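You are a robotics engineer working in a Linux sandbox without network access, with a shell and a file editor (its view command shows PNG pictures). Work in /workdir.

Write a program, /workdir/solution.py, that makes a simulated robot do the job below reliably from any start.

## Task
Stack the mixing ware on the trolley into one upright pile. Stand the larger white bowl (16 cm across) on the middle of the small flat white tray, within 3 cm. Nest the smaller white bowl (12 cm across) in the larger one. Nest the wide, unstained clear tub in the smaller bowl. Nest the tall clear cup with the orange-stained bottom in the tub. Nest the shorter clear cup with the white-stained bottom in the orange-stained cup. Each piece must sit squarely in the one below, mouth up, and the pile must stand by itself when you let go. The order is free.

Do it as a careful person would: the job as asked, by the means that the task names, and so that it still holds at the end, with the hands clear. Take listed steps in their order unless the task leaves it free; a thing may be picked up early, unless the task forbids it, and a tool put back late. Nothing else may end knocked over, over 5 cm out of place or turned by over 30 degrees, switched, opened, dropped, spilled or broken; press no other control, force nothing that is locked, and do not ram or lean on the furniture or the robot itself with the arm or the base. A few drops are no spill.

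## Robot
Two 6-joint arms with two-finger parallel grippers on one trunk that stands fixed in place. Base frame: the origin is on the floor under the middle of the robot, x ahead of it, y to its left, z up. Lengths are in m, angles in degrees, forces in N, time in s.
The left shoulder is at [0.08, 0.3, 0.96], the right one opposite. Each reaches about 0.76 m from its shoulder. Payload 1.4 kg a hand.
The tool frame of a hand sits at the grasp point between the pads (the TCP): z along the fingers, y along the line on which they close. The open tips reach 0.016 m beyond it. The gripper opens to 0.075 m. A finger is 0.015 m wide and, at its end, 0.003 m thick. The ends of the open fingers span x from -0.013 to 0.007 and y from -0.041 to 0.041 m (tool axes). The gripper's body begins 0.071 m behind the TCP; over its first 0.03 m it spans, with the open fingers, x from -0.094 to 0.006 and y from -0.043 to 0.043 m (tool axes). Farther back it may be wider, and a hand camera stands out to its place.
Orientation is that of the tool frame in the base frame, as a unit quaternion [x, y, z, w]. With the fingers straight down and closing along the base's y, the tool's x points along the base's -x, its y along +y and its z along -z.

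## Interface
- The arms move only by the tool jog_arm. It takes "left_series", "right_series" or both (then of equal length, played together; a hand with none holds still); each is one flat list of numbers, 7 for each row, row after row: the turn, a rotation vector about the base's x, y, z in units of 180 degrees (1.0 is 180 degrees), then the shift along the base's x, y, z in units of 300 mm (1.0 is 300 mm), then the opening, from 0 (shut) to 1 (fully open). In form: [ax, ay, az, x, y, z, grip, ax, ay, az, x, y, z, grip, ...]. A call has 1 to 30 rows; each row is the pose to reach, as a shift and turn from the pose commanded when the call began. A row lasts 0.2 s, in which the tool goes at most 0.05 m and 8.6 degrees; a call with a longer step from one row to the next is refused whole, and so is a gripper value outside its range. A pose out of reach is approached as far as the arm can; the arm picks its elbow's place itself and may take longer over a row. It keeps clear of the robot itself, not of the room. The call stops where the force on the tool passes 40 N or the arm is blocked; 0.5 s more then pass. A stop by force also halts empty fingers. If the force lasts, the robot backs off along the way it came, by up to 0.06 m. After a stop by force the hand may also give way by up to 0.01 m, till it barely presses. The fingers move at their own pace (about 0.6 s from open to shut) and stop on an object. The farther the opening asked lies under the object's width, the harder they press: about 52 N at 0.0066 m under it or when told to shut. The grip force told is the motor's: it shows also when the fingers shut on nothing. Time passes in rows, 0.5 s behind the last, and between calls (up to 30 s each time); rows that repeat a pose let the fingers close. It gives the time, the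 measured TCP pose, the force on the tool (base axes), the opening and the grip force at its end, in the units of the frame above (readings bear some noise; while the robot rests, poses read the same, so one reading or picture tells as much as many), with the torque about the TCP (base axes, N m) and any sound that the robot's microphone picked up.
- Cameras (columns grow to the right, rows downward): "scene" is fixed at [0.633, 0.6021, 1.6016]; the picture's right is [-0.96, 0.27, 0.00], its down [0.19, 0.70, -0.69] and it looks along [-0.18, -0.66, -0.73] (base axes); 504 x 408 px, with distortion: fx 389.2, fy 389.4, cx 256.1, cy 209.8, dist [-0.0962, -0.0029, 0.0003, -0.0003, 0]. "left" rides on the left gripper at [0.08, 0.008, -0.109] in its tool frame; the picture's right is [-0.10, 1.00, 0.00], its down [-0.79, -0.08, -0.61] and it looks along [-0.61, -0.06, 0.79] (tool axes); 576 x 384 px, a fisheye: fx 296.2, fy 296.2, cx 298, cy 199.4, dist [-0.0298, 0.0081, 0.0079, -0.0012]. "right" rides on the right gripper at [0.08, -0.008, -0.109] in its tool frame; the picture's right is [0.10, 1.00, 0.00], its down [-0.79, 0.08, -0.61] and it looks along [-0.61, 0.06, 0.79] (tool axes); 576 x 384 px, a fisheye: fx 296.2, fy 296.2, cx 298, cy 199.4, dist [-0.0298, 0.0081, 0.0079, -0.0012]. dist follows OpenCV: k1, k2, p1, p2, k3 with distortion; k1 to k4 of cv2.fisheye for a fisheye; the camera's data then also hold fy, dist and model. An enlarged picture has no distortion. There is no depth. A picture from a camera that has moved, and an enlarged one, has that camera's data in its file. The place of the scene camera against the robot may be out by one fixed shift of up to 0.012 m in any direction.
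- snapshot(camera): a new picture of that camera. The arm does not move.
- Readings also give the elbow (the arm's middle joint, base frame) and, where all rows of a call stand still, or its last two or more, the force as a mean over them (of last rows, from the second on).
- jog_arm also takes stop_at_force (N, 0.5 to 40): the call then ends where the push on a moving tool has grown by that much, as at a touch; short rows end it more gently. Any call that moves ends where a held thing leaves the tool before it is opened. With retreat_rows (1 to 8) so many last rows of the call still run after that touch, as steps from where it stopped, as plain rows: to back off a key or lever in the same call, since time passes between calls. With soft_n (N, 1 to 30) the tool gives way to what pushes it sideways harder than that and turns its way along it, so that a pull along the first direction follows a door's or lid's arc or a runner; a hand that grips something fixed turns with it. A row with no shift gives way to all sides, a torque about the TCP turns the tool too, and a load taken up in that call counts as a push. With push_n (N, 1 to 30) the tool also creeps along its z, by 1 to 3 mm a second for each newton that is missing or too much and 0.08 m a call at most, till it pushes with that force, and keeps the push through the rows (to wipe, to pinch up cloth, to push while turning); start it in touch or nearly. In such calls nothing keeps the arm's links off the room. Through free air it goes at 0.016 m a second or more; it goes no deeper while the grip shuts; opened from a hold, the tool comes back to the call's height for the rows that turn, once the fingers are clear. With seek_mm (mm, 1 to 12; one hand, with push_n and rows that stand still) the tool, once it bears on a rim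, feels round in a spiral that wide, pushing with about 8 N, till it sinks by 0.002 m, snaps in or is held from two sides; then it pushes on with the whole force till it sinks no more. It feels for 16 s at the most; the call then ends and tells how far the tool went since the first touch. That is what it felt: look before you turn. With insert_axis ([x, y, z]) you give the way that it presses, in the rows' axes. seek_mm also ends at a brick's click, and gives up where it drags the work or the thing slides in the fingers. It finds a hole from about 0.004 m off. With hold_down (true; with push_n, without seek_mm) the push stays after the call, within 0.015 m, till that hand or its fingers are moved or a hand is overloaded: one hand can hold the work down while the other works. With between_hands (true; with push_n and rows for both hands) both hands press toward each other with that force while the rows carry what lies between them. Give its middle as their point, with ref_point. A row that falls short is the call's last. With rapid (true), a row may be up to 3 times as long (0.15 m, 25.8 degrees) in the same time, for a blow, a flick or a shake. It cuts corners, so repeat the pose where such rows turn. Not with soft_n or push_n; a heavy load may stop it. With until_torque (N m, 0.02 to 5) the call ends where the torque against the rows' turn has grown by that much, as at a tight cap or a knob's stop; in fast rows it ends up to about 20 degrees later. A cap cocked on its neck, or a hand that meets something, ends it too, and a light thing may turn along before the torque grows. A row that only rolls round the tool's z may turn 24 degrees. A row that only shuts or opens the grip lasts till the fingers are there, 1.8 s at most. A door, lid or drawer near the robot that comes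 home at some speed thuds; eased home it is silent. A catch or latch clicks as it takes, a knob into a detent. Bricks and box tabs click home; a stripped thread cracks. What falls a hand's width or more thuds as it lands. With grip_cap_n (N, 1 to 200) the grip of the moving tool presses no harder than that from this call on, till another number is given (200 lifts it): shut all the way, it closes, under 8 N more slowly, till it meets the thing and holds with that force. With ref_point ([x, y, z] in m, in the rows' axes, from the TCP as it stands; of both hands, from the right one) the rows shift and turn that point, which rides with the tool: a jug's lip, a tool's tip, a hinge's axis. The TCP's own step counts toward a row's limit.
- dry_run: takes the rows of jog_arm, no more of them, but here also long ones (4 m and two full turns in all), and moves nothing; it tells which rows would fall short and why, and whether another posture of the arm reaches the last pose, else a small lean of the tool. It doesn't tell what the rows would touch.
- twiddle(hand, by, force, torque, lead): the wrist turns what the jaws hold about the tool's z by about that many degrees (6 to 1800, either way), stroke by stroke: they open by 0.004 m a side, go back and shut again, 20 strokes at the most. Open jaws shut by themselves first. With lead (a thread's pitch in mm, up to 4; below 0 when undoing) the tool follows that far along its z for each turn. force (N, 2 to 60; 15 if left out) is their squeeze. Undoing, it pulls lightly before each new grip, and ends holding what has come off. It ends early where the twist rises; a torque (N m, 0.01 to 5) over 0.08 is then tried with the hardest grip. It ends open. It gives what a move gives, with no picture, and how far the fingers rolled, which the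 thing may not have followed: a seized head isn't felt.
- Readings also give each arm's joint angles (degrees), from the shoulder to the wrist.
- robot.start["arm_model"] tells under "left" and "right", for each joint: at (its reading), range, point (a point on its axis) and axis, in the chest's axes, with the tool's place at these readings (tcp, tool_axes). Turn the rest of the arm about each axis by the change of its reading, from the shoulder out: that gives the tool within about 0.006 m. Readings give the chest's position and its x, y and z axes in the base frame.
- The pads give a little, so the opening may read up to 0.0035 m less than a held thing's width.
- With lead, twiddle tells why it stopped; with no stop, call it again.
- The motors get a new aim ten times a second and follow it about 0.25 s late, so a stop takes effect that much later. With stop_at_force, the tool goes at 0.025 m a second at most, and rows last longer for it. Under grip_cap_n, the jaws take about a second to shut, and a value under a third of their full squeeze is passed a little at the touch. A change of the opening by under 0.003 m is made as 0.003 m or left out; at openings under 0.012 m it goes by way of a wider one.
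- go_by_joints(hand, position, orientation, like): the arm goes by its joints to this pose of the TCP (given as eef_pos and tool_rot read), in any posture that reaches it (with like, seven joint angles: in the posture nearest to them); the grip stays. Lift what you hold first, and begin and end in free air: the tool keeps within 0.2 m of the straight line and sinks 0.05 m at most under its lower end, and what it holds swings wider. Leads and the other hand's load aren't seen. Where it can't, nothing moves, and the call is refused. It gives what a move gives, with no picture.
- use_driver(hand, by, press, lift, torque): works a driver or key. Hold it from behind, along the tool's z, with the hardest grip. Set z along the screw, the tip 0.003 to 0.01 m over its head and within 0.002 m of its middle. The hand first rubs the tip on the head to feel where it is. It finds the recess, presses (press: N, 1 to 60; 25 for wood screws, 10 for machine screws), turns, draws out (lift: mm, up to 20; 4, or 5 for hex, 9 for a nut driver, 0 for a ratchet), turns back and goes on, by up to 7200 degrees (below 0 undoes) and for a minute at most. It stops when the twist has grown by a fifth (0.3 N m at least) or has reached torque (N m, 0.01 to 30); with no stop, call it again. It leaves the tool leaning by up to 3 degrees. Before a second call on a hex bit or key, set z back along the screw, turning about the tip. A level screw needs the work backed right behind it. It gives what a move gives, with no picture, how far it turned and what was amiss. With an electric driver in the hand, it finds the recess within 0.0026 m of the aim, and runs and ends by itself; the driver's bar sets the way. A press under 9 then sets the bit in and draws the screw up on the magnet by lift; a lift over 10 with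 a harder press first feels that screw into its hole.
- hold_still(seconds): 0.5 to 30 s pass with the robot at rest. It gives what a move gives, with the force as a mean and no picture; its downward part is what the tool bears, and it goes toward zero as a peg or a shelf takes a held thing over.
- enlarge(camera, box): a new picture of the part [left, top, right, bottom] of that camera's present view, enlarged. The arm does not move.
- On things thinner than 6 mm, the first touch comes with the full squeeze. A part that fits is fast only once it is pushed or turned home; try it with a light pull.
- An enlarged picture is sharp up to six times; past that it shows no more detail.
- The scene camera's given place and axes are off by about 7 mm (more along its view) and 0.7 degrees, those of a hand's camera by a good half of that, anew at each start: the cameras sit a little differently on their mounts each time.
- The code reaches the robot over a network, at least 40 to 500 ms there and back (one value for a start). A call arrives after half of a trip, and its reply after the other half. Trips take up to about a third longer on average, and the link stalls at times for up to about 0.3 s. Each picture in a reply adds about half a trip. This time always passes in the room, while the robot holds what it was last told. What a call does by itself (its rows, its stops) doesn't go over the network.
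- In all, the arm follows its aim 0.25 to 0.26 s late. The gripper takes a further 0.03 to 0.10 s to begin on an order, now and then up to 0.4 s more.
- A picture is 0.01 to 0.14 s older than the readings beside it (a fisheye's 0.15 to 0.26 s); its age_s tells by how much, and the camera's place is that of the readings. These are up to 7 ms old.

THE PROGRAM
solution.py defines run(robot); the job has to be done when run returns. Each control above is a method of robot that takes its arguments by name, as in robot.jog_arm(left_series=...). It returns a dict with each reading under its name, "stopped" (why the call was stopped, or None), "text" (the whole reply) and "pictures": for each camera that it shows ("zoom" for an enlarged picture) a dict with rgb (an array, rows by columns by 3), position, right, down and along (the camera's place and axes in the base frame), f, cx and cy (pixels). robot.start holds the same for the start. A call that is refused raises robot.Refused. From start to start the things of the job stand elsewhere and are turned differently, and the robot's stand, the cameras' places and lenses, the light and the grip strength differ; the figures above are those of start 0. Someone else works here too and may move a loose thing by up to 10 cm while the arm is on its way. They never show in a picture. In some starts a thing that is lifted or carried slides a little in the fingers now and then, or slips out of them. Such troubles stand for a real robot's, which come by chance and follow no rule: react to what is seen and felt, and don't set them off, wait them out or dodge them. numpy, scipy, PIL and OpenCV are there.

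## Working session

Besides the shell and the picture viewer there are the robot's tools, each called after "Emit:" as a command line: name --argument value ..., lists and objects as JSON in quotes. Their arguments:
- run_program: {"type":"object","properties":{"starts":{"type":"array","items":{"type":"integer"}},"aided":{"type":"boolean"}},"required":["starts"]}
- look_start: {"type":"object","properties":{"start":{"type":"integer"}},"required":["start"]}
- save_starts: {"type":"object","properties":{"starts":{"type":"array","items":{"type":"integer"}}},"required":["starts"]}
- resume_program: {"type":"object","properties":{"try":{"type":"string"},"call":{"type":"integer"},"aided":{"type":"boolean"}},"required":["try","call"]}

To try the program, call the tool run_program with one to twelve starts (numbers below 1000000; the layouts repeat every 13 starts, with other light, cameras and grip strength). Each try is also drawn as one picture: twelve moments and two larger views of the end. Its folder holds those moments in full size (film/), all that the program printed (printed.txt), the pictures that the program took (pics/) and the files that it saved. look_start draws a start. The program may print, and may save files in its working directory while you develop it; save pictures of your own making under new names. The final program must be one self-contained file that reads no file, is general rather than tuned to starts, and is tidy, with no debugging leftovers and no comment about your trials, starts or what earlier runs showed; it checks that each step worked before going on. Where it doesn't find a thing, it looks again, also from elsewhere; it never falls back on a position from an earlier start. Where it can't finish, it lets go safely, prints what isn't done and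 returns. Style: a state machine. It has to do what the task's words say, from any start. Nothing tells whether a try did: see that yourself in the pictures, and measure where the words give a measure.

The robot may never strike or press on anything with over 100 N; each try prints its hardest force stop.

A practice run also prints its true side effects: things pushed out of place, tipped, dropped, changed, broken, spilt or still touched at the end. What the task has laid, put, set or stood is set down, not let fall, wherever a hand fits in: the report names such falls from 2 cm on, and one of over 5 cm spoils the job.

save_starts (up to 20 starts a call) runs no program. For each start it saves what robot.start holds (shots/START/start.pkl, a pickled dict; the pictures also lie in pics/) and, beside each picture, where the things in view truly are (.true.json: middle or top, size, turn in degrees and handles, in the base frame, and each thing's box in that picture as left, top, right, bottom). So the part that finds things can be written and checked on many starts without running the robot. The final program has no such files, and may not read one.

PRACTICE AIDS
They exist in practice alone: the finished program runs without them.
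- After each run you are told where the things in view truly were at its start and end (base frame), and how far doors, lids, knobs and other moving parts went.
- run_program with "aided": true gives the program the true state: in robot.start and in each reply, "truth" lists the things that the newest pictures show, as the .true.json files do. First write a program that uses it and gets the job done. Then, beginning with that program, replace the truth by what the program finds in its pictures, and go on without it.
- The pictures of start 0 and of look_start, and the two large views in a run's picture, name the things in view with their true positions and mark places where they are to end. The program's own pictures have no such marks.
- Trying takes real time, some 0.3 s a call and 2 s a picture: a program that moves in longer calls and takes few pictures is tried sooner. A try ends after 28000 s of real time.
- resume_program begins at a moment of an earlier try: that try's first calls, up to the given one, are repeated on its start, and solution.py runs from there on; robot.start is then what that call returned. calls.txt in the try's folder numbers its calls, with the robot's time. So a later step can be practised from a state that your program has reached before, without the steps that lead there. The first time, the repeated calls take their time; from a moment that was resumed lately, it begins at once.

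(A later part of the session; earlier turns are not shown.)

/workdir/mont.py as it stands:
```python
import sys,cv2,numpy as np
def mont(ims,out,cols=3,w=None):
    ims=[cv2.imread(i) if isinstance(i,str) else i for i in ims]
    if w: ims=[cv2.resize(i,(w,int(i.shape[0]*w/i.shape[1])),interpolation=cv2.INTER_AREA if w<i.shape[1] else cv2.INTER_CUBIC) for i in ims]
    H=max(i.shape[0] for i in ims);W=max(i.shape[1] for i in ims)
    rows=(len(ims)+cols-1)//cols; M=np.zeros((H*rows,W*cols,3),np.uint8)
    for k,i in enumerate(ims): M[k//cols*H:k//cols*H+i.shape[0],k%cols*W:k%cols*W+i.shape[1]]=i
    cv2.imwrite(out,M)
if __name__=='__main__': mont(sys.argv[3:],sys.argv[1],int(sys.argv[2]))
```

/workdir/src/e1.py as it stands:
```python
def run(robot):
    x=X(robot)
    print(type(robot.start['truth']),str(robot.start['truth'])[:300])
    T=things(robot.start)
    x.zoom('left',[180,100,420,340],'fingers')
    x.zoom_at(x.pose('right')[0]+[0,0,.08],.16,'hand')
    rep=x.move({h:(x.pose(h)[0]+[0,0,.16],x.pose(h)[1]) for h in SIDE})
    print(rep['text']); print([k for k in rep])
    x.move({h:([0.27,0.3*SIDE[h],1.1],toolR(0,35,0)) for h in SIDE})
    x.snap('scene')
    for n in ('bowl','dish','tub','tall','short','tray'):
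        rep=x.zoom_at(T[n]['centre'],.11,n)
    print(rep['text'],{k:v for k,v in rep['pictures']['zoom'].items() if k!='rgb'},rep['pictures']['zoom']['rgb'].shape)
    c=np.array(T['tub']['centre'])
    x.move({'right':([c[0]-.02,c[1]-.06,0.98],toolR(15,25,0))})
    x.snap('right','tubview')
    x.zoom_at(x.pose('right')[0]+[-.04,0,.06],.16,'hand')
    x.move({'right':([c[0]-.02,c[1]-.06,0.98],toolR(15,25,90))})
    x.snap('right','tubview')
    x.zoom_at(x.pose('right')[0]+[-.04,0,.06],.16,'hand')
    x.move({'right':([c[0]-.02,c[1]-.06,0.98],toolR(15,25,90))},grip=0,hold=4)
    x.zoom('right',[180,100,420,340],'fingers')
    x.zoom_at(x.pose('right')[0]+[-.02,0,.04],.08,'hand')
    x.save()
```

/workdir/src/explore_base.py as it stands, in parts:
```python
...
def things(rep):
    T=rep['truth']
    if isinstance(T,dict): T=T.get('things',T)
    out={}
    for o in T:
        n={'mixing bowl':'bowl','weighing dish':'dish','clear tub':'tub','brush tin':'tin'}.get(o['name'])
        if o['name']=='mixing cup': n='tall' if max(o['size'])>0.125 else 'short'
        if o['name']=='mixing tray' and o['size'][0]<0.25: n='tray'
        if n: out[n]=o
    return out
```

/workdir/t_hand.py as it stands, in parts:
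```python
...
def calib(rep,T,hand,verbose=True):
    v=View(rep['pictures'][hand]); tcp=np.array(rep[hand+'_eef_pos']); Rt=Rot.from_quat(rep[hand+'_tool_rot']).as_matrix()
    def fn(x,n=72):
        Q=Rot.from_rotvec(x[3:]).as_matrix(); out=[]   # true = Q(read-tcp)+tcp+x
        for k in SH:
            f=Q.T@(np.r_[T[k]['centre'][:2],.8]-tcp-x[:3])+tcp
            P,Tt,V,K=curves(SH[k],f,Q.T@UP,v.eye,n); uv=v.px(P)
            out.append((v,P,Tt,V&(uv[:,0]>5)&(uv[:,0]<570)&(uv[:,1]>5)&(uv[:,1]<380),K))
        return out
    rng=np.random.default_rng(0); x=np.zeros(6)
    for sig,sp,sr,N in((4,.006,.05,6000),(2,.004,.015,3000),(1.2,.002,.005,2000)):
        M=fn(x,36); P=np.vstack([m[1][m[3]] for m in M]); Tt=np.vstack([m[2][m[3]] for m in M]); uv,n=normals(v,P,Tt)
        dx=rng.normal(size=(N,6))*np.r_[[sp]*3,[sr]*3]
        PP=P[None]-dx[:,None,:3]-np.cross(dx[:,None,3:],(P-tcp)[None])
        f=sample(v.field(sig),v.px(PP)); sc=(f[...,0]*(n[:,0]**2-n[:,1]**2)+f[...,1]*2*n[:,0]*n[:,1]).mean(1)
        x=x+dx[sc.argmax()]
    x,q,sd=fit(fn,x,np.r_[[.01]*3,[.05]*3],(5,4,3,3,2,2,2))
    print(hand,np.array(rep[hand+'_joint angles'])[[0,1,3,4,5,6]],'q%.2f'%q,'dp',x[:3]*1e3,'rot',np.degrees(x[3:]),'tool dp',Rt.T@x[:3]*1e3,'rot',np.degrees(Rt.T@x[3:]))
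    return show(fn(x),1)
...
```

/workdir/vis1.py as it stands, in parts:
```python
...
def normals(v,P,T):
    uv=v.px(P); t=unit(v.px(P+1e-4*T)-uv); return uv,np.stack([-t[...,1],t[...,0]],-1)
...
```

View /workdir/v/a.png

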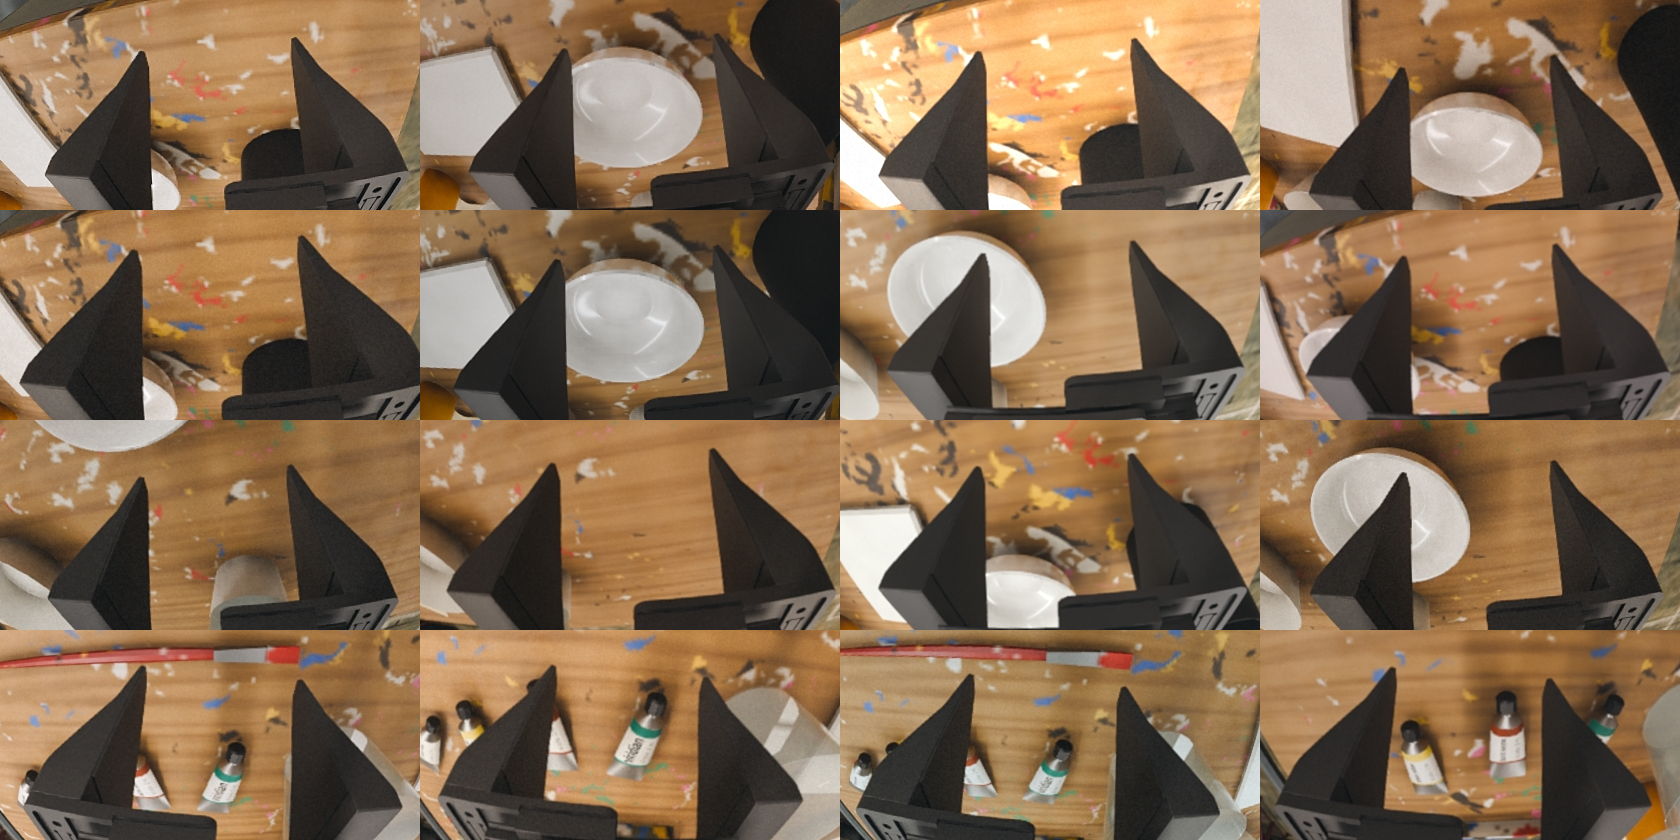

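```bash
cd /workdir; mkdir -p old; mv src/e1.py src/e2.py old/; cat > src/a_geom.py <<'E'
"""Stacks the mixing ware on the tray, bottom piece first.

Every piece is found by fitting its known outline to the edges in the pictures.
It is pinched by its rim, measured again in the hand, and lowered into its seat
while the cameras watch.  The job is run by the state machine in class Job.
"""
import cv2
import numpy as np
from scipy.spatial.transform import Rotation

TABLE_Z = 0.800
UP = np.array([0.0, 0.0, 1.0])
DEG = np.pi / 180


# ---------------------------------------------------------------- geometry

def unit(v):
    return v / np.maximum(np.linalg.norm(v, axis=-1, keepdims=True), 1e-12)


def rigid(shift=(0, 0, 0), turn=(0, 0, 0)):
    """Poses (4 x 4) from shifts and rotation vectors; leading axes broadcast."""
    shift, turn = np.broadcast_arrays(np.asarray(shift, float), np.asarray(turn, float))
    pose = np.zeros(shift.shape[:-1] + (4, 4))
    pose[..., :3, :3] = Rotation.from_rotvec(turn.reshape(-1, 3).copy()).as_matrix().reshape(turn.shape + (3,))
    pose[..., :3, 3] = shift
    pose[..., 3, 3] = 1
    return pose


def inverse(pose):
    return np.linalg.inv(pose)


def apply(pose, points):
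    return points @ np.swapaxes(pose[..., :3, :3], -1, -2) + pose[..., None, :3, 3]


def shifted(pose, shift):
    """The pose moved along the base's axes."""
    return rigid(shift) @ pose


def difference(start, goal):
    """Shift and rotation vector, in the base's axes, that lead from start to goal."""
    turn = goal[..., :3, :3] @ np.swapaxes(start[..., :3, :3], -1, -2)
    vector = Rotation.from_matrix(turn.reshape(-1, 3, 3)).as_rotvec().reshape(turn.shape[:-1])
    return goal[..., :3, 3] - start[..., :3, 3], vector


def advanced(pose, shift, turn):
    """The pose shifted, and turned about its own origin, in the base's axes."""
    out = rigid(turn=turn) @ pose
    out[..., :3, 3] = pose[..., :3, 3] + shift
    return out


def between(start, goal, parts):
    """Poses on the straight way from start to goal; parts run from 0 to 1."""
    shift, turn = difference(start, goal)
    parts = np.asarray(parts, float)[..., None]
    return advanced(start[..., None, :, :], shift[..., None, :] * parts, turn[..., None, :] * parts)


def lean_of(pose):
    """Angle between a pose's z and the vertical."""
    return np.arccos(np.clip(pose[2, 2], -1, 1))


def grid(*axes):
    return np.stack(np.meshgrid(*axes, indexing="ij"), -1).reshape(-1, len(axes))


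class Frame:
    """A believed pose that hangs on another frame, or on the room."""

    def __init__(self, local=None, parent=None, shape=None):
        self.local = np.eye(4) if local is None else local
        self.parent = parent
        self.shape = shape

    @property
    def pose(self):
        return self.local if self.parent is None else self.parent.pose @ self.local

    @property
    def place(self):
        return self.pose[:3, 3]

    def hang_on(self, parent):
        self.local = self.pose if parent is None else inverse(parent.pose) @ self.pose
        self.parent = parent


# ------------------------------------------------------------------ shapes

class Vessel:
    """A round thing with its origin under the middle of its foot.

    wall: (radius, height) from foot to rim.  rings: further visible circles as
    (radius, height, where seen): "outside", "inside" the mouth, or "always".
    """

    def __init__(self, name, wall, rings=()):
        self.name = name
        self.wall = np.array(wall, float)
        self.radius, self.height = self.wall[-1]
        self.rings = [(self.radius, self.height, "always"), *rings]
        self.curve = np.polynomial.Polynomial.fit(self.wall[:, 1], self.wall[:, 0], len(wall) - 1).convert()
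        self.slope = self.curve.deriv()
        self.middle = UP * self.height / 2
        self.extent = np.hypot(self.radius, self.height / 2)

    def outline(self, eye, count):
        """Points, tangents and visibility of the edges that an eye sees."""
        far = max(np.hypot(eye[0], eye[1]), 1e-6)
        angles = (np.arange(count) + 0.5) * 2 * np.pi / count
        cos, sin = np.cos(angles), np.sin(angles)
        points, tangents, seen = [], [], []
        for r, z, where in self.rings:
            points.append(np.stack([r * cos, r * sin, np.full(count, z)], -1))
            tangents.append(np.stack([-sin, cos, np.zeros(count)], -1))
            if where == "outside":
                seen.append(far * cos - r - self.slope(z) * (eye[2] - z) > 0.02 * far)
            elif where == "inside":
                part = (self.height - z) / max(eye[2] - z, 1e-6)
                seen.append(np.hypot(r * cos + (far - r * cos) * part, r * sin * (1 - part)) < self.radius - 0.002)
            else:
                seen.append(np.ones(count, bool))
        steps = int(count * self.height / (2 * np.pi * self.radius))
        z = (np.arange(steps) + 0.5) * self.height / steps
        cos = (self.curve(z) + self.slope(z) * (eye[2] - z)) / far
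        grazed = np.abs(cos) < 0.995
        if len(self.wall) > 2:
            levels = np.linspace(0.004, self.height - 0.002, 30)
            limit = np.minimum.accumulate((self.curve(levels) + self.slope(levels) * (eye[2] - levels)) / far)
            cos = np.cos(np.linspace(0.05, 1.7, count // 4))
            z, grazed = np.interp(-cos, -limit, levels), (cos < limit[0]) & (cos > limit[-1])
        cos = np.clip(cos, -0.999, 0.999)
        for side in (1, -1):
            sin = side * np.sqrt(1 - cos * cos)
            flank = np.stack([self.curve(z) * cos, self.curve(z) * sin, z], -1)
            normal = np.stack([cos, sin, -self.slope(z)], -1)
            points.append(flank)
            tangents.append(unit(np.cross(normal, np.array([far, 0, eye[2]]) - flank)))
            seen.append(grazed)
        facing = rigid(turn=UP * np.arctan2(eye[1], eye[0]))[:3, :3].T
        seen = np.concatenate(seen)
        return np.vstack(points)[seen] @ facing, np.vstack(tangents)[seen] @ facing


class Lines:
    """A thing whose edges are fixed chains of straight lines."""

    def __init__(self, name, chains):
        self.name = name
        self.starts = np.vstack([np.array(chain)[:-1] for chain in chains])
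        self.ends = np.vstack([np.array(chain)[1:] for chain in chains])
        self.middle = self.starts.mean(0)
        self.extent = np.linalg.norm(self.starts - self.middle, axis=1).max()

    def outline(self, eye, count):
        steps = max(2, 2 * count // len(self.starts))
        parts = (np.arange(steps)[:, None, None] + 0.5) / steps
        points = self.starts + parts * (self.ends - self.starts)
        tangents = np.broadcast_to(unit(self.ends - self.starts), points.shape)
        return points.reshape(-1, 3), tangents.reshape(-1, 3)


BOWL = Vessel("larger bowl", [(0.0568, 0), (0.0795, 0.051)], [(0.0568, 0, "outside"), (0.0562, 0.002, "inside")])
DISH = Vessel("smaller bowl", [(0.0253, 0), (0.0483, 0.015), (0.0556, 0.030), (0.060, 0.045)])
TUB = Vessel("clear tub", [(0.0466, 0), (0.0645, 0.101)], [(0.0452, 0.0025, "always")])
TALL = Vessel("orange-stained cup", [(0.0344, 0), (0.0467, 0.140)], [(0.0344, 0, "outside"), (0.0411, 0.0763, "always")])
SHORT = Vessel("white-stained cup", [(0.0313, 0), (0.0427, 0.110)], [(0.0313, 0, "outside"), (0.0364, 0.049, "always")])
TIN = Vessel("brush tin", [(0.045, 0), (0.045, 0.125)], [(0.045, 0, "outside")])
TRAY = Lines("tray", [[(0.1 * x, 0.07 * y, 0.008) for x, y in ((1, 1), (1, -1), (-1, -1), (-1, 1), (1, 1))]])
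FINGER_EDGE = [(-0.030, 0.0375, -0.012), (0.004, 0.0375, 0.016), (0.004, 0.040, 0.016), (0.004, 0.046, 0.0), (0.0, 0.062, -0.025)]
FINGERS = Lines("open fingers", [np.array(FINGER_EDGE) * (1, side, 1) for side in (1, -1)])
WARE = [BOWL, DISH, TUB, TALL, SHORT]


E
cat > src/b_vision.py <<'E'
# ------------------------------------------------------------------ vision

def camera_pose(picture):
    """The pose that a picture's data give for its camera, made exactly square."""
    pose = np.eye(4)
    axes = np.column_stack([picture["right"], picture["down"], picture["along"]])
    pose[:3, :3] = Rotation.from_matrix(axes).as_matrix()
    pose[:3, 3] = picture["position"]
    return pose


def sample(image, pixels):
    """Bilinear values of an image at pixels (..., 2); zero outside it."""
    flat = pixels.reshape(-1, pixels.shape[-2], 2).astype(np.float32)
    return cv2.remap(image, flat, None, cv2.INTER_LINEAR).reshape(*pixels.shape[:-1], -1)


class View:
    """One picture, tied to the frame of the camera that took it."""

    def __init__(self, picture, camera):
        self.picture, self.camera = picture, camera
        self.size = np.array(picture["rgb"].shape[1::-1])
        lab = cv2.cvtColor(picture["rgb"].astype(np.float32) / 255, cv2.COLOR_RGB2Lab)
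        self.lab = cv2.GaussianBlur(lab, (0, 0), 0.8)
        self.dx = cv2.Sobel(self.lab, -1, 1, 0, scale=1 / 8)
        self.dy = cv2.Sobel(self.lab, -1, 0, 1, scale=1 / 8)
        xx, yy, xy = (self.dx ** 2).sum(2), (self.dy ** 2).sum(2), (self.dx * self.dy).sum(2)
        self.grain = float(np.clip(np.sqrt(np.percentile(xx + yy, 25)), 0.25, 1.0))
        self.directions = np.dstack([xx - yy, 2 * xy]) / (xx + yy + (3 * self.grain) ** 2)[..., None]
        self.blurred = {}

    def pixels(self, points):
        """Where points, given in the camera's frame, appear."""
        x, y, z = points[..., 0], points[..., 1], points[..., 2]
        k = self.picture.get("dist")
        if self.picture.get("model") == "fisheye":
            r = np.hypot(x, y) + 1e-9
            angle = np.minimum(np.arctan2(r, z), 1.5)
            a2 = angle * angle
            scale = angle * (1 + a2 * (k[0] + a2 * (k[1] + a2 * (k[2] + a2 * k[3])))) / r
            u, v = x * scale, y * scale
        else:
            z = np.maximum(z, 1e-3)
            u, v = x / z, y / z
            if k is not None:
                r2 = np.minimum(u * u + v * v, 1.5)
                scale = 1 + r2 * (k[0] + r2 * (k[1] + r2 * k[4]))
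                u, v = (u * scale + 2 * k[2] * u * v + k[3] * (r2 + 2 * u * u),
                        v * scale + 2 * k[3] * u * v + k[2] * (r2 + 2 * v * v))
        f = self.picture["f"]
        return np.stack([self.picture["cx"] + f * u, self.picture["cy"] + self.picture.get("fy", f) * v], -1)

    def pixels_of(self, points):
        """Where points, given in the base frame, appear."""
        return self.pixels(apply(inverse(self.camera.pose), np.atleast_2d(points)))

    def shows(self, pixels, border=4):
        return ((pixels > border) & (pixels < self.size - 1 - border)).all(-1)

    def agreement(self, pixels, normals, blur):
        """How well the picture's edges run across the normals: -1 to 1 for each pixel."""
        if blur not in self.blurred:
            self.blurred[blur] = cv2.GaussianBlur(self.directions, (0, 0), blur)
        found = sample(self.blurred[blur], pixels)
        nx, ny = normals[..., 0], normals[..., 1]
        return found[..., 0] * (nx * nx - ny * ny) + found[..., 1] * 2 * nx * ny

    def nearest_edges(self, pixels, normals, reach):
        """For each pixel: the offset along its normal to the likeliest edge, and that edge's clarity."""
        offsets = np.arange(-reach - 0.5, reach + 0.51, 0.5)
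        along = normals[:, ::-1] * (1, -1)
        strip = (pixels[:, None, None] + offsets[:, None, None] * normals[:, None, None]
                 + np.arange(-2, 3)[:, None] * along[:, None, None]).reshape(len(pixels), -1, 2)
        dx, dy = (sample(d, strip).reshape(len(pixels), len(offsets), 5, 3).mean(2) for d in (self.dx, self.dy))
        across = np.linalg.norm(dx * normals[:, None, :1] + dy * normals[:, None, 1:], axis=-1)
        askew = np.linalg.norm(dx * along[:, None, :1] + dy * along[:, None, 1:], axis=-1)
        clarity = np.maximum(across ** 2 - 4 * askew ** 2, 0) / (across ** 2 + (1.5 * self.grain) ** 2)
        before, here, after = across[:, :-2], across[:, 1:-1], across[:, 2:]
        merit = ((here >= before) & (here > after)) * clarity[:, 1:-1] * here / (here + 2)
        merit = merit * np.exp(-0.5 * (offsets[1:-1] / (0.6 * reach)) ** 2)
        best = np.arange(len(pixels)), merit.argmax(1)
        bend = before[best] - 2 * here[best] + after[best] - 1e-9
        offset = offsets[1:-1][best[1]] + 0.25 * np.clip((before[best] - after[best]) / bend, -1, 1)
        return offset, (merit[best] > 0) * clarity[:, 1:-1][best]


class Trace:
    """The outline of a thing as one view should show it."""

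    def __init__(self, view, thing, count):
        self.view, self.thing = view, thing
        relative = self.relative()
        local, tangents = thing.shape.outline(inverse(relative)[:3, 3], count)
        points = apply(relative, local)
        pixels = view.pixels(points)
        along = unit(view.pixels(apply(relative, local + 1e-4 * tangents)) - pixels)
        shown = view.shows(pixels) & (points[:, 2] > 0.02)
        self.share = shown.mean()
        self.local, self.points, self.pixels = local[shown], points[shown], pixels[shown]
        self.normals = along[shown, ::-1] * (-1, 1)

    def relative(self):
        return inverse(self.view.camera.pose) @ self.thing.pose

    def support(self):
        """The part of the shown outline that lies on edges of the picture."""
        if len(self.pixels) < 10:
            return 0.0
        offset, clarity = self.view.nearest_edges(self.pixels, self.normals, 2)
        return float(np.mean(clarity * (np.abs(offset) < 1.5)))


class Doubt:
    """How far a frame may be off: a spread for the shift along and the turn about its own axes."""

    def __init__(self, frame, shift, turn, pivot=(0, 0, 0)):
        self.frame = frame
        spread = np.r_[np.broadcast_to(shift, 3), np.broadcast_to(turn, 3)]
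        self.open = spread > 0
        self.spread = spread[self.open]
        self.before, self.after = frame.local @ rigid(pivot), rigid(-np.asarray(pivot, float))

    def set(self, values):
        step = np.zeros(6)
        step[self.open] = values
        self.frame.local = self.before @ rigid(step[:3], step[3:]) @ self.after


class Fit:
    """Moves doubted frames until the outlines of things lie on the edges in the views."""

    def __init__(self, sights, doubts):
        self.sights, self.doubts = sights, doubts
        self.spread = np.concatenate([doubt.spread for doubt in doubts])
        self.values = np.zeros(len(self.spread))
        self.random = np.random.default_rng(0)

    def set(self, values):
        ends = np.cumsum([len(doubt.spread) for doubt in self.doubts])
        for doubt, part in zip(self.doubts, np.split(values, ends[:-1])):
            doubt.set(part)

    def undo(self):
        self.values = np.zeros(len(self.spread))
        self.set(self.values)

    def linearise(self, count):
        """The traces, how their points move with each value, and how far across the outline that is."""
        traces = [Trace(view, thing, count) for view, thing in self.sights]
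        traces = [trace for trace in traces if len(trace.pixels)]
        moved = []
        for step in 1e-5 * np.eye(len(self.values)):
            self.set(self.values + step)
            moved.append([apply(trace.relative(), trace.local) for trace in traces])
        self.set(self.values)
        rates, across = [], []
        for trace, points in zip(traces, map(np.array, zip(*moved))):
            rates.append((points - trace.points) / 1e-5)
            across.append(((trace.view.pixels(points) - trace.pixels) * trace.normals).sum(-1).T / 1e-5)
        return traces, rates, across

    def search(self):
        """Coarse to fine: tries many values and keeps those whose outlines agree best."""
        for stage in range(3):
            traces, rates, across = self.linearise(36)
            if not traces:
                return
            across = np.vstack(across)
            stiffness = across.T @ across / len(across)
            if stage == 0:
                wide = np.sqrt(np.diag(stiffness) @ self.spread ** 2)
                blur = float(np.clip(np.round(wide / 5), 1, 5))
                steps = self.random.normal(size=(4000, len(self.values))) * self.spread * 1.2
                leaders = np.zeros((1, len(self.values)))
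            else:
                spread = np.linalg.inv(stiffness / (0.7 * blur) ** 2 + np.diag(2 / self.spread ** 2))
                steps = self.random.multivariate_normal(0 * self.values, spread, 2000, method="cholesky")
                blur = max(1.0, np.floor(blur * 0.6))
            steps[:len(leaders)] = 0
            steps += leaders[np.arange(len(steps)) % len(leaders)]
            total = sum(trace.view.agreement(trace.view.pixels(trace.points + np.tensordot(steps, rate, 1)),
                                             trace.normals, blur).sum(1) for trace, rate in zip(traces, rates))
            total = total / len(across) - 0.001 * (((self.values + steps) / self.spread) ** 2).sum(1)
            leaders = steps[np.argsort(-total)[:10 if stage == 0 else 4]]
            self.values = self.values + leaders[0]
            leaders = leaders - leaders[0]
            self.set(self.values)

    def polish(self, reaches=(4, 4, 3, 3, 2, 2, 2)):
        """Robust least squares on the edges next to the outlines."""
        prior = np.diag(1 / self.spread ** 2)
        for reach in reaches:
            traces, _, across = self.linearise(72)
            if not traces:
                return
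            across = np.vstack(across)
            offset, clarity = np.hstack([t.view.nearest_edges(t.pixels, t.normals, reach) for t in traces])
            step = np.zeros(len(self.values))
            for _ in range(5):
                weight = clarity / (1 + ((offset - across @ step) / (0.4 * reach)) ** 2) ** 2 / 1.5 ** 2
                weighted = across.T * weight
                step = np.linalg.solve(weighted @ across + prior, weighted @ offset - prior @ self.values)
            self.values = self.values + step
            self.set(self.values)

    def solve(self):
        self.search()
        self.polish()
        return self


def support(view, thing):
    return Trace(view, thing, 72).support()


E
cat > dev.py <<'E'
"""offline helpers"""
import pickle,glob,os,sys,json,time
from mont import mont
for _f in sorted(glob.glob('/workdir/src/[a-h]_*.py')):
    if 'explore' not in _f: exec(compile(open(_f).read(),_f,'exec'))
np.set_printoptions(precision=1,suppress=True,linewidth=170)
NAMES={'bowl':BOWL,'dish':DISH,'tub':TUB,'tall':TALL,'short':SHORT,'tray':TRAY,'tin':TIN}
def things(T):
    out={}
    for o in T:
        n={'mixing bowl':'bowl','weighing dish':'dish','clear tub':'tub','brush tin':'tin'}.get(o['name'])
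        if o['name']=='mixing cup': n='tall' if max(o['size'])>0.125 else 'short'
        if o['name']=='mixing tray' and o['size'][0]<0.25: n='tray'
        if n: out[n]=o
    return out
def truth_frames(T):
    return {n:Frame(rigid([*o['centre'][:2],.8],UP*o['yaw']*DEG*(n=='tray')),shape=NAMES[n]) for n,o in things(T).items()}
def tool_of(rep,h):
    return rigid(rep[h+'_eef_pos'],Rotation.from_quat(rep[h+'_tool_rot']).as_rotvec())
def overlay(view,ths,k=1.0,text=''):
    im=cv2.resize(view.picture['rgb'][...,::-1],None,fx=k,fy=k,interpolation=cv2.INTER_CUBIC)
    for j,t in enumerate(ths):
        for u in Trace(view,t,72).pixels: cv2.circle(im,(int((u[0]+.5)*k),int((u[1]+.5)*k)),1,[(255,0,0),(0,0,255),(0,160,0),(255,0,255)][j%4],-1)
    cv2.putText(im,text,(4,16),0,.5,(0,255,255),1)
    return im
E
cat > t_fing.py <<'E'
from dev import *
S=[]
for d in sorted(glob.glob('shots/*')):
    s=pickle.load(open(d+'/start.pkl','rb'))
    for h in('left','right'):
        p=s['pictures'][h]; cam=Frame(inverse(tool_of(s,h))@camera_pose(p)); S.append((View(p,cam),cam,cam.local.copy()))
E0=np.array(FINGER_EDGE)
def shape(E): return Lines('f',[E*(1,s,1) for s in(1,-1)])
for it in range(8):
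    th=Frame(shape=shape(E0)); errs=[]
    for v,cam,c0 in S:
        cam.local=c0.copy(); f=Fit([(v,th)],[Doubt(cam,.003,.3*DEG)]).solve(); errs.append(cam.local[:3,3]-c0[:3,3])
    errs=np.array(errs); sup=np.array([support(v,th) for v,_,_ in S])
    print('mean',errs.mean(0)*1e3,'sd',errs.std(0)*1e3,'sup',sup.min().round(2),sup.mean().round(2))
    A=[];b=[];W=[]
    for v,cam,c0 in S:
        t=Trace(v,th,72); o,w=v.nearest_edges(t.pixels,t.normals,5 if it<4 else 2); J=[]
        for k in range(E0.size):
            E=E0.copy(); E.flat[k]+=1e-5; t2=Trace(v,Frame(shape=shape(E)),72); J.append(((t2.pixels-t.pixels)*t.normals).sum(1)/1e-5)
        A.append(np.array(J).T);b.append(o);W.append(w)
    A,b,W=np.vstack(A),np.concatenate(b),np.concatenate(W)
    pr=np.full(E0.shape,1/.0003**2); pr[:2,1]=1e12; pr[1:3,2]=1e12
    E0=E0+np.linalg.solve((A.T*W)@A+np.diag(pr.ravel()),(A.T*W)@b).reshape(E0.shape)
    E0[:,[0,2]]-=errs.mean(0)[[0,2]]*(it<7)
print(E0.round(4).tolist())
mont([overlay(v,[th],2)[240:560,300:900] for v,_,_ in S[:6]],'v/a.png',3)
E
python3 t_fing.py
```

```text
mean [-0.5  0.4 -1.5] sd [3.1 2.2 2.2] sup 0.26 0.36
mean [ 0.1  0.4 -0.4] sd [3.5 2.3 2.4] sup 0.3 0.48
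mean [0.  0.4 0.8] sd [3.5 2.4 1.8] sup 0.44 0.58
mean [-0.1  0.3  0.3] sd [3.6 2.4 2.2] sup 0.56 0.67
mean [ 0.   0.3 -0. ] sd [3.5 2.4 2.2] sup 0.56 0.66
mean [ 0.1  0.3 -0.2] sd [3.6 2.4 2.3] sup 0.56 0.67
mean [ 0.1  0.3 -0.2] sd [3.6 2.4 2.4] sup 0.56 0.68
mean [ 0.1  0.3 -0.2] sd [3.6 2.4 2.5] sup 0.56 0.68
[[-0.0294, 0.0375, -0.0111], [0.006, 0.0375, 0.0171], [0.0046, 0.0415, 0.0171], [0.0033, 0.047, -0.0078], [0.0018, 0.057, -0.0278]]
```

View /workdir/v/a.png

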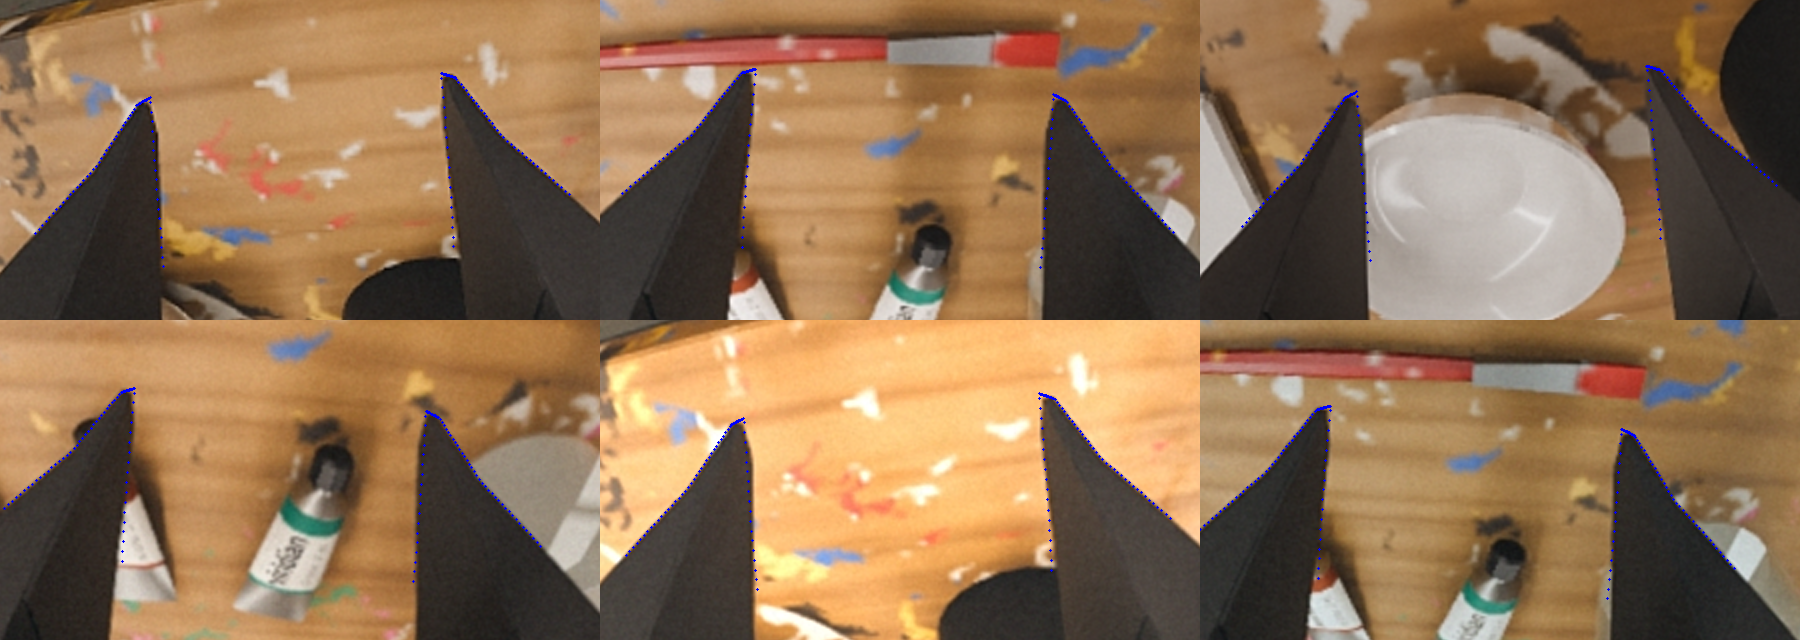

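```bash
cd /workdir; python3 - <<'E'
s=open('t_fing.py').read()
s=s.replace("E0=np.array(FINGER_EDGE)","E0=np.array([(-0.030,0.0375,-0.014),(-0.008,0.0375,0.011),(0.003,0.0375,0.016),(0.0046,0.041,0.016),(0.0033,0.047,-0.0078),(0.0018,0.057,-0.0278)])")
s=s.replace("[E*(1,s,1) for s in(1,-1)]","[e*(1,s,1) for s in(1,-1) for e in (E[:3],E[3:])]").replace("pr[:2,1]=1e12; pr[1:3,2]=1e12","pr[:3,1]=1e12; pr[2:4,2]=1e12")
open('t_fing.py','w').write(s)
E
python3 t_fing.py | tail -2
```

```text
mean [-0.   0.3  0. ] sd [3.7 2.3 3.1] sup 0.78 0.92
[[-0.0283, 0.0375, -0.0158], [-0.0064, 0.0375, 0.0136], [0.0054, 0.0375, 0.0154], [0.0063, 0.0402, 0.0154], [0.0061, 0.0453, -0.0114], [0.0048, 0.0544, -0.0299]]
```

```bash
cd /workdir; python3 - <<'E'
s=open('src/a_geom.py').read()
a=s.index('FINGER_EDGE = '); b=s.index('WARE = ')
s=s[:a]+'''FINGER_EDGES = [[(-0.0283, 0.0375, -0.0158), (-0.0064, 0.0375, 0.0136), (0.0054, 0.0375, 0.0154)],
                [(0.0063, 0.0402, 0.0154), (0.0061, 0.0453, -0.0114), (0.0048, 0.0544, -0.0299)]]
FINGERS = Lines("open fingers", [np.array(edge) * (1, side, 1) for edge in FINGER_EDGES for side in (1, -1)])
'''+s[b:]
open('src/a_geom.py','w').write(s)
E
cat >> src/b_vision.py <<'E'
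def candidates(view, shape, orientations, count):
    """The poses on the table, best first, at which a shape's outline matches a wide view."""
    spots = grid(np.arange(-4, 4.1) * 0.005, np.arange(-4, 4.1) * 0.005, [0])
    to_camera = inverse(view.camera.pose)
    steps = spots @ to_camera[:3, :3].T
    found = []
    for tile in grid(np.arange(0.27, 0.93, 0.045), np.arange(-0.50, 0.56, 0.045), [TABLE_Z]):
        if not view.shows(view.pixels_of(tile), -15).all():
            continue
        for orientation in orientations:
            pose = shifted(orientation, tile)
            trace = Trace(view, Frame(pose, shape=shape), 28)
            if trace.share > 0.4:
                scores = view.agreement(view.pixels(trace.points + steps[:, None]), trace.normals, 1.0).mean(1)
                found.append((scores.max() * np.sqrt(trace.share), shifted(pose, spots[scores.argmax()])))
    best = []
    for score, pose in sorted(found, key=lambda entry: -entry[0]):
        if all(np.linalg.norm(apply(pose, shape.middle[None]) - apply(other, shape.middle[None])) > 0.02 for _, other in best):
            best.append((score, pose))
            if len(best) == count:
                break
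    return best


E
cat > t_find.py <<'E'
from dev import *
for d in sorted(glob.glob('shots/*'),key=lambda d:int(d[6:])):
    s=pickle.load(open(d+'/start.pkl','rb')); p=s['pictures']['scene']; v=View(p,Frame(camera_pose(p)))
    T=truth_frames(json.load(open(d+'/pics/000_scene.true.json'))['things']); out=d[6:]+' g%.2f'%v.grain; t0=time.time()
    for n,f in T.items():
        c=candidates(v,f.shape,rigid(turn=UP*np.arange(0,180,9)[:,None]*DEG) if n=='tray' else [np.eye(4)],5)
        ok=[np.linalg.norm(P[:2,3]-f.place[:2])<.045 for _,P in c]
        i=ok.index(True) if any(ok) else -1
        out+=' | %s #%d %.2f/%.2f'%(n,i,c[i][0],max([s for (s,_),o in zip(c,ok) if not o]))
    print(out,'%.1fs'%(time.time()-t0))
E
python3 t_find.py
```

```text
0 g0.61 | bowl #0 0.62/0.36 | tray #0 0.75/0.47 | dish #0 0.67/0.49 | tub #0 0.45/0.32 | tall #0 0.49/0.36 | short #0 0.54/0.38 | tin #0 0.68/0.38 3.9s
1 g0.67 | bowl #0 0.59/0.35 | tray #0 0.83/0.43 | dish #0 0.79/0.51 | tub #1 0.36/0.38 | tall #0 0.59/0.42 | short #0 0.59/0.41 | tin #0 0.69/0.36 3.9s
2 g0.65 | bowl #0 0.61/0.34 | tray #0 0.74/0.50 | dish #0 0.72/0.46 | tub #0 0.37/0.28 | tall #0 0.48/0.27 | short #0 0.44/0.33 | tin #3 0.27/0.35 3.6s
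3 g0.58 | bowl #0 0.65/0.30 | tray #0 0.81/0.41 | dish #0 0.82/0.51 | tub #0 0.38/0.35 | tall #0 0.52/0.38 | short #0 0.63/0.38 | tin #0 0.66/0.37 3.8s
4 g0.34 | bowl #0 0.69/0.35 | tray #0 0.87/0.49 | dish #0 0.72/0.62 | tub #0 0.53/0.47 | tall #0 0.63/0.38 | short #0 0.70/0.52 | tin #-1 0.36/0.46 3.8s
5 g0.53 | bowl #0 0.56/0.35 | tray #0 0.75/0.43 | dish #0 0.85/0.61 | tub #0 0.37/0.32 | tall #0 0.65/0.43 | short #0 0.64/0.49 | tin #0 0.69/0.46 3.3s
6 g0.44 | bowl #0 0.64/0.36 | tray #0 0.80/0.48 | dish #0 0.85/0.57 | tub #0 0.42/0.39 | tall #0 0.54/0.43 | short #0 0.70/0.40 | tin #0 0.69/0.39 4.1s
7 g0.74 | bowl #0 0.49/0.38 | tray #0 0.81/0.42 | dish #0 0.77/0.43 | tub #1 0.35/0.37 | tall #0 0.49/0.39 | short #0 0.57/0.41 | tin #0 0.68/0.34 3.9s
8 g0.57 | bowl #0 0.64/0.32 | tray #0 0.73/0.42 | dish #0 0.82/0.49 | tub #0 0.37/0.33 | tall #0 0.47/0.36 | short #0 0.59/0.38 | tin #0 0.64/0.32 3.8s
9 g0.41 | bowl #0 0.64/0.42 | tray #0 0.86/0.45 | dish #0 0.86/0.60 | tub #0 0.53/0.46 | tall #0 0.64/0.44 | short #0 0.66/0.47 | tin #0 0.72/0.44 3.6s
11 g0.64 | bowl #0 0.62/0.36 | tray #0 0.66/0.48 | dish #0 0.75/0.46 | tub #0 0.38/0.28 | tall #0 0.46/0.37 | short #0 0.54/0.41 | tin #0 0.69/0.38 3.6s
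12 g0.35 | bowl #0 0.67/0.44 | tray #0 0.72/0.45 | dish #0 0.82/0.65 | tub #0 0.52/0.50 | tall #0 0.64/0.47 | short #0 0.64/0.50 | tin #0 0.77/0.42 3.6s
13 g0.63 | bowl #0 0.53/0.34 | tray #0 0.73/0.39 | dish #0 0.81/0.47 | tub #0 0.45/0.37 | tall #0 0.59/0.39 | short #0 0.60/0.45 | tin #0 0.64/0.39 4.3s
14 g0.66 | bowl #0 0.53/0.32 | tray #0 0.87/0.41 | dish #0 0.77/0.43 | tub #0 0.47/0.40 | tall #0 0.53/0.37 | short #0 0.53/0.44 | tin #0 0.64/0.38 3.6s
15 g0.29 | bowl #0 0.63/0.48 | tray #0 0.79/0.52 | dish #0 0.91/0.65 | tub #0 0.54/0.42 | tall #0 0.75/0.49 | short #0 0.74/0.57 | tin #0 0.76/0.54 3.3s
16 g0.43 | bowl #0 0.61/0.31 | tray #0 0.74/0.46 | dish #0 0.83/0.56 | tub #0 0.50/0.43 | tall #0 0.67/0.47 | short #0 0.71/0.51 | tin #0 0.75/0.43 3.4s
17 g0.50 | bowl #0 0.57/0.34 | tray #0 0.87/0.42 | dish #0 0.77/0.45 | tub #0 0.59/0.43 | tall #0 0.60/0.39 | short #0 0.66/0.55 | tin #-1 0.31/0.45 3.3s
18 g0.48 | bowl #0 0.61/0.40 | tray #0 0.81/0.46 | dish #0 0.86/0.57 | tub #0 0.68/0.48 | tall #0 0.64/0.43 | short #0 0.69/0.59 | tin #0 0.53/0.49 3.2s
19 g0.79 | bowl #0 0.54/0.32 | tray #0 0.69/0.49 | dish #0 0.78/0.42 | tub #0 0.32/0.29 | tall #0 0.46/0.33 | short #0 0.54/0.36 | tin #0 0.57/0.34 3.2s
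```

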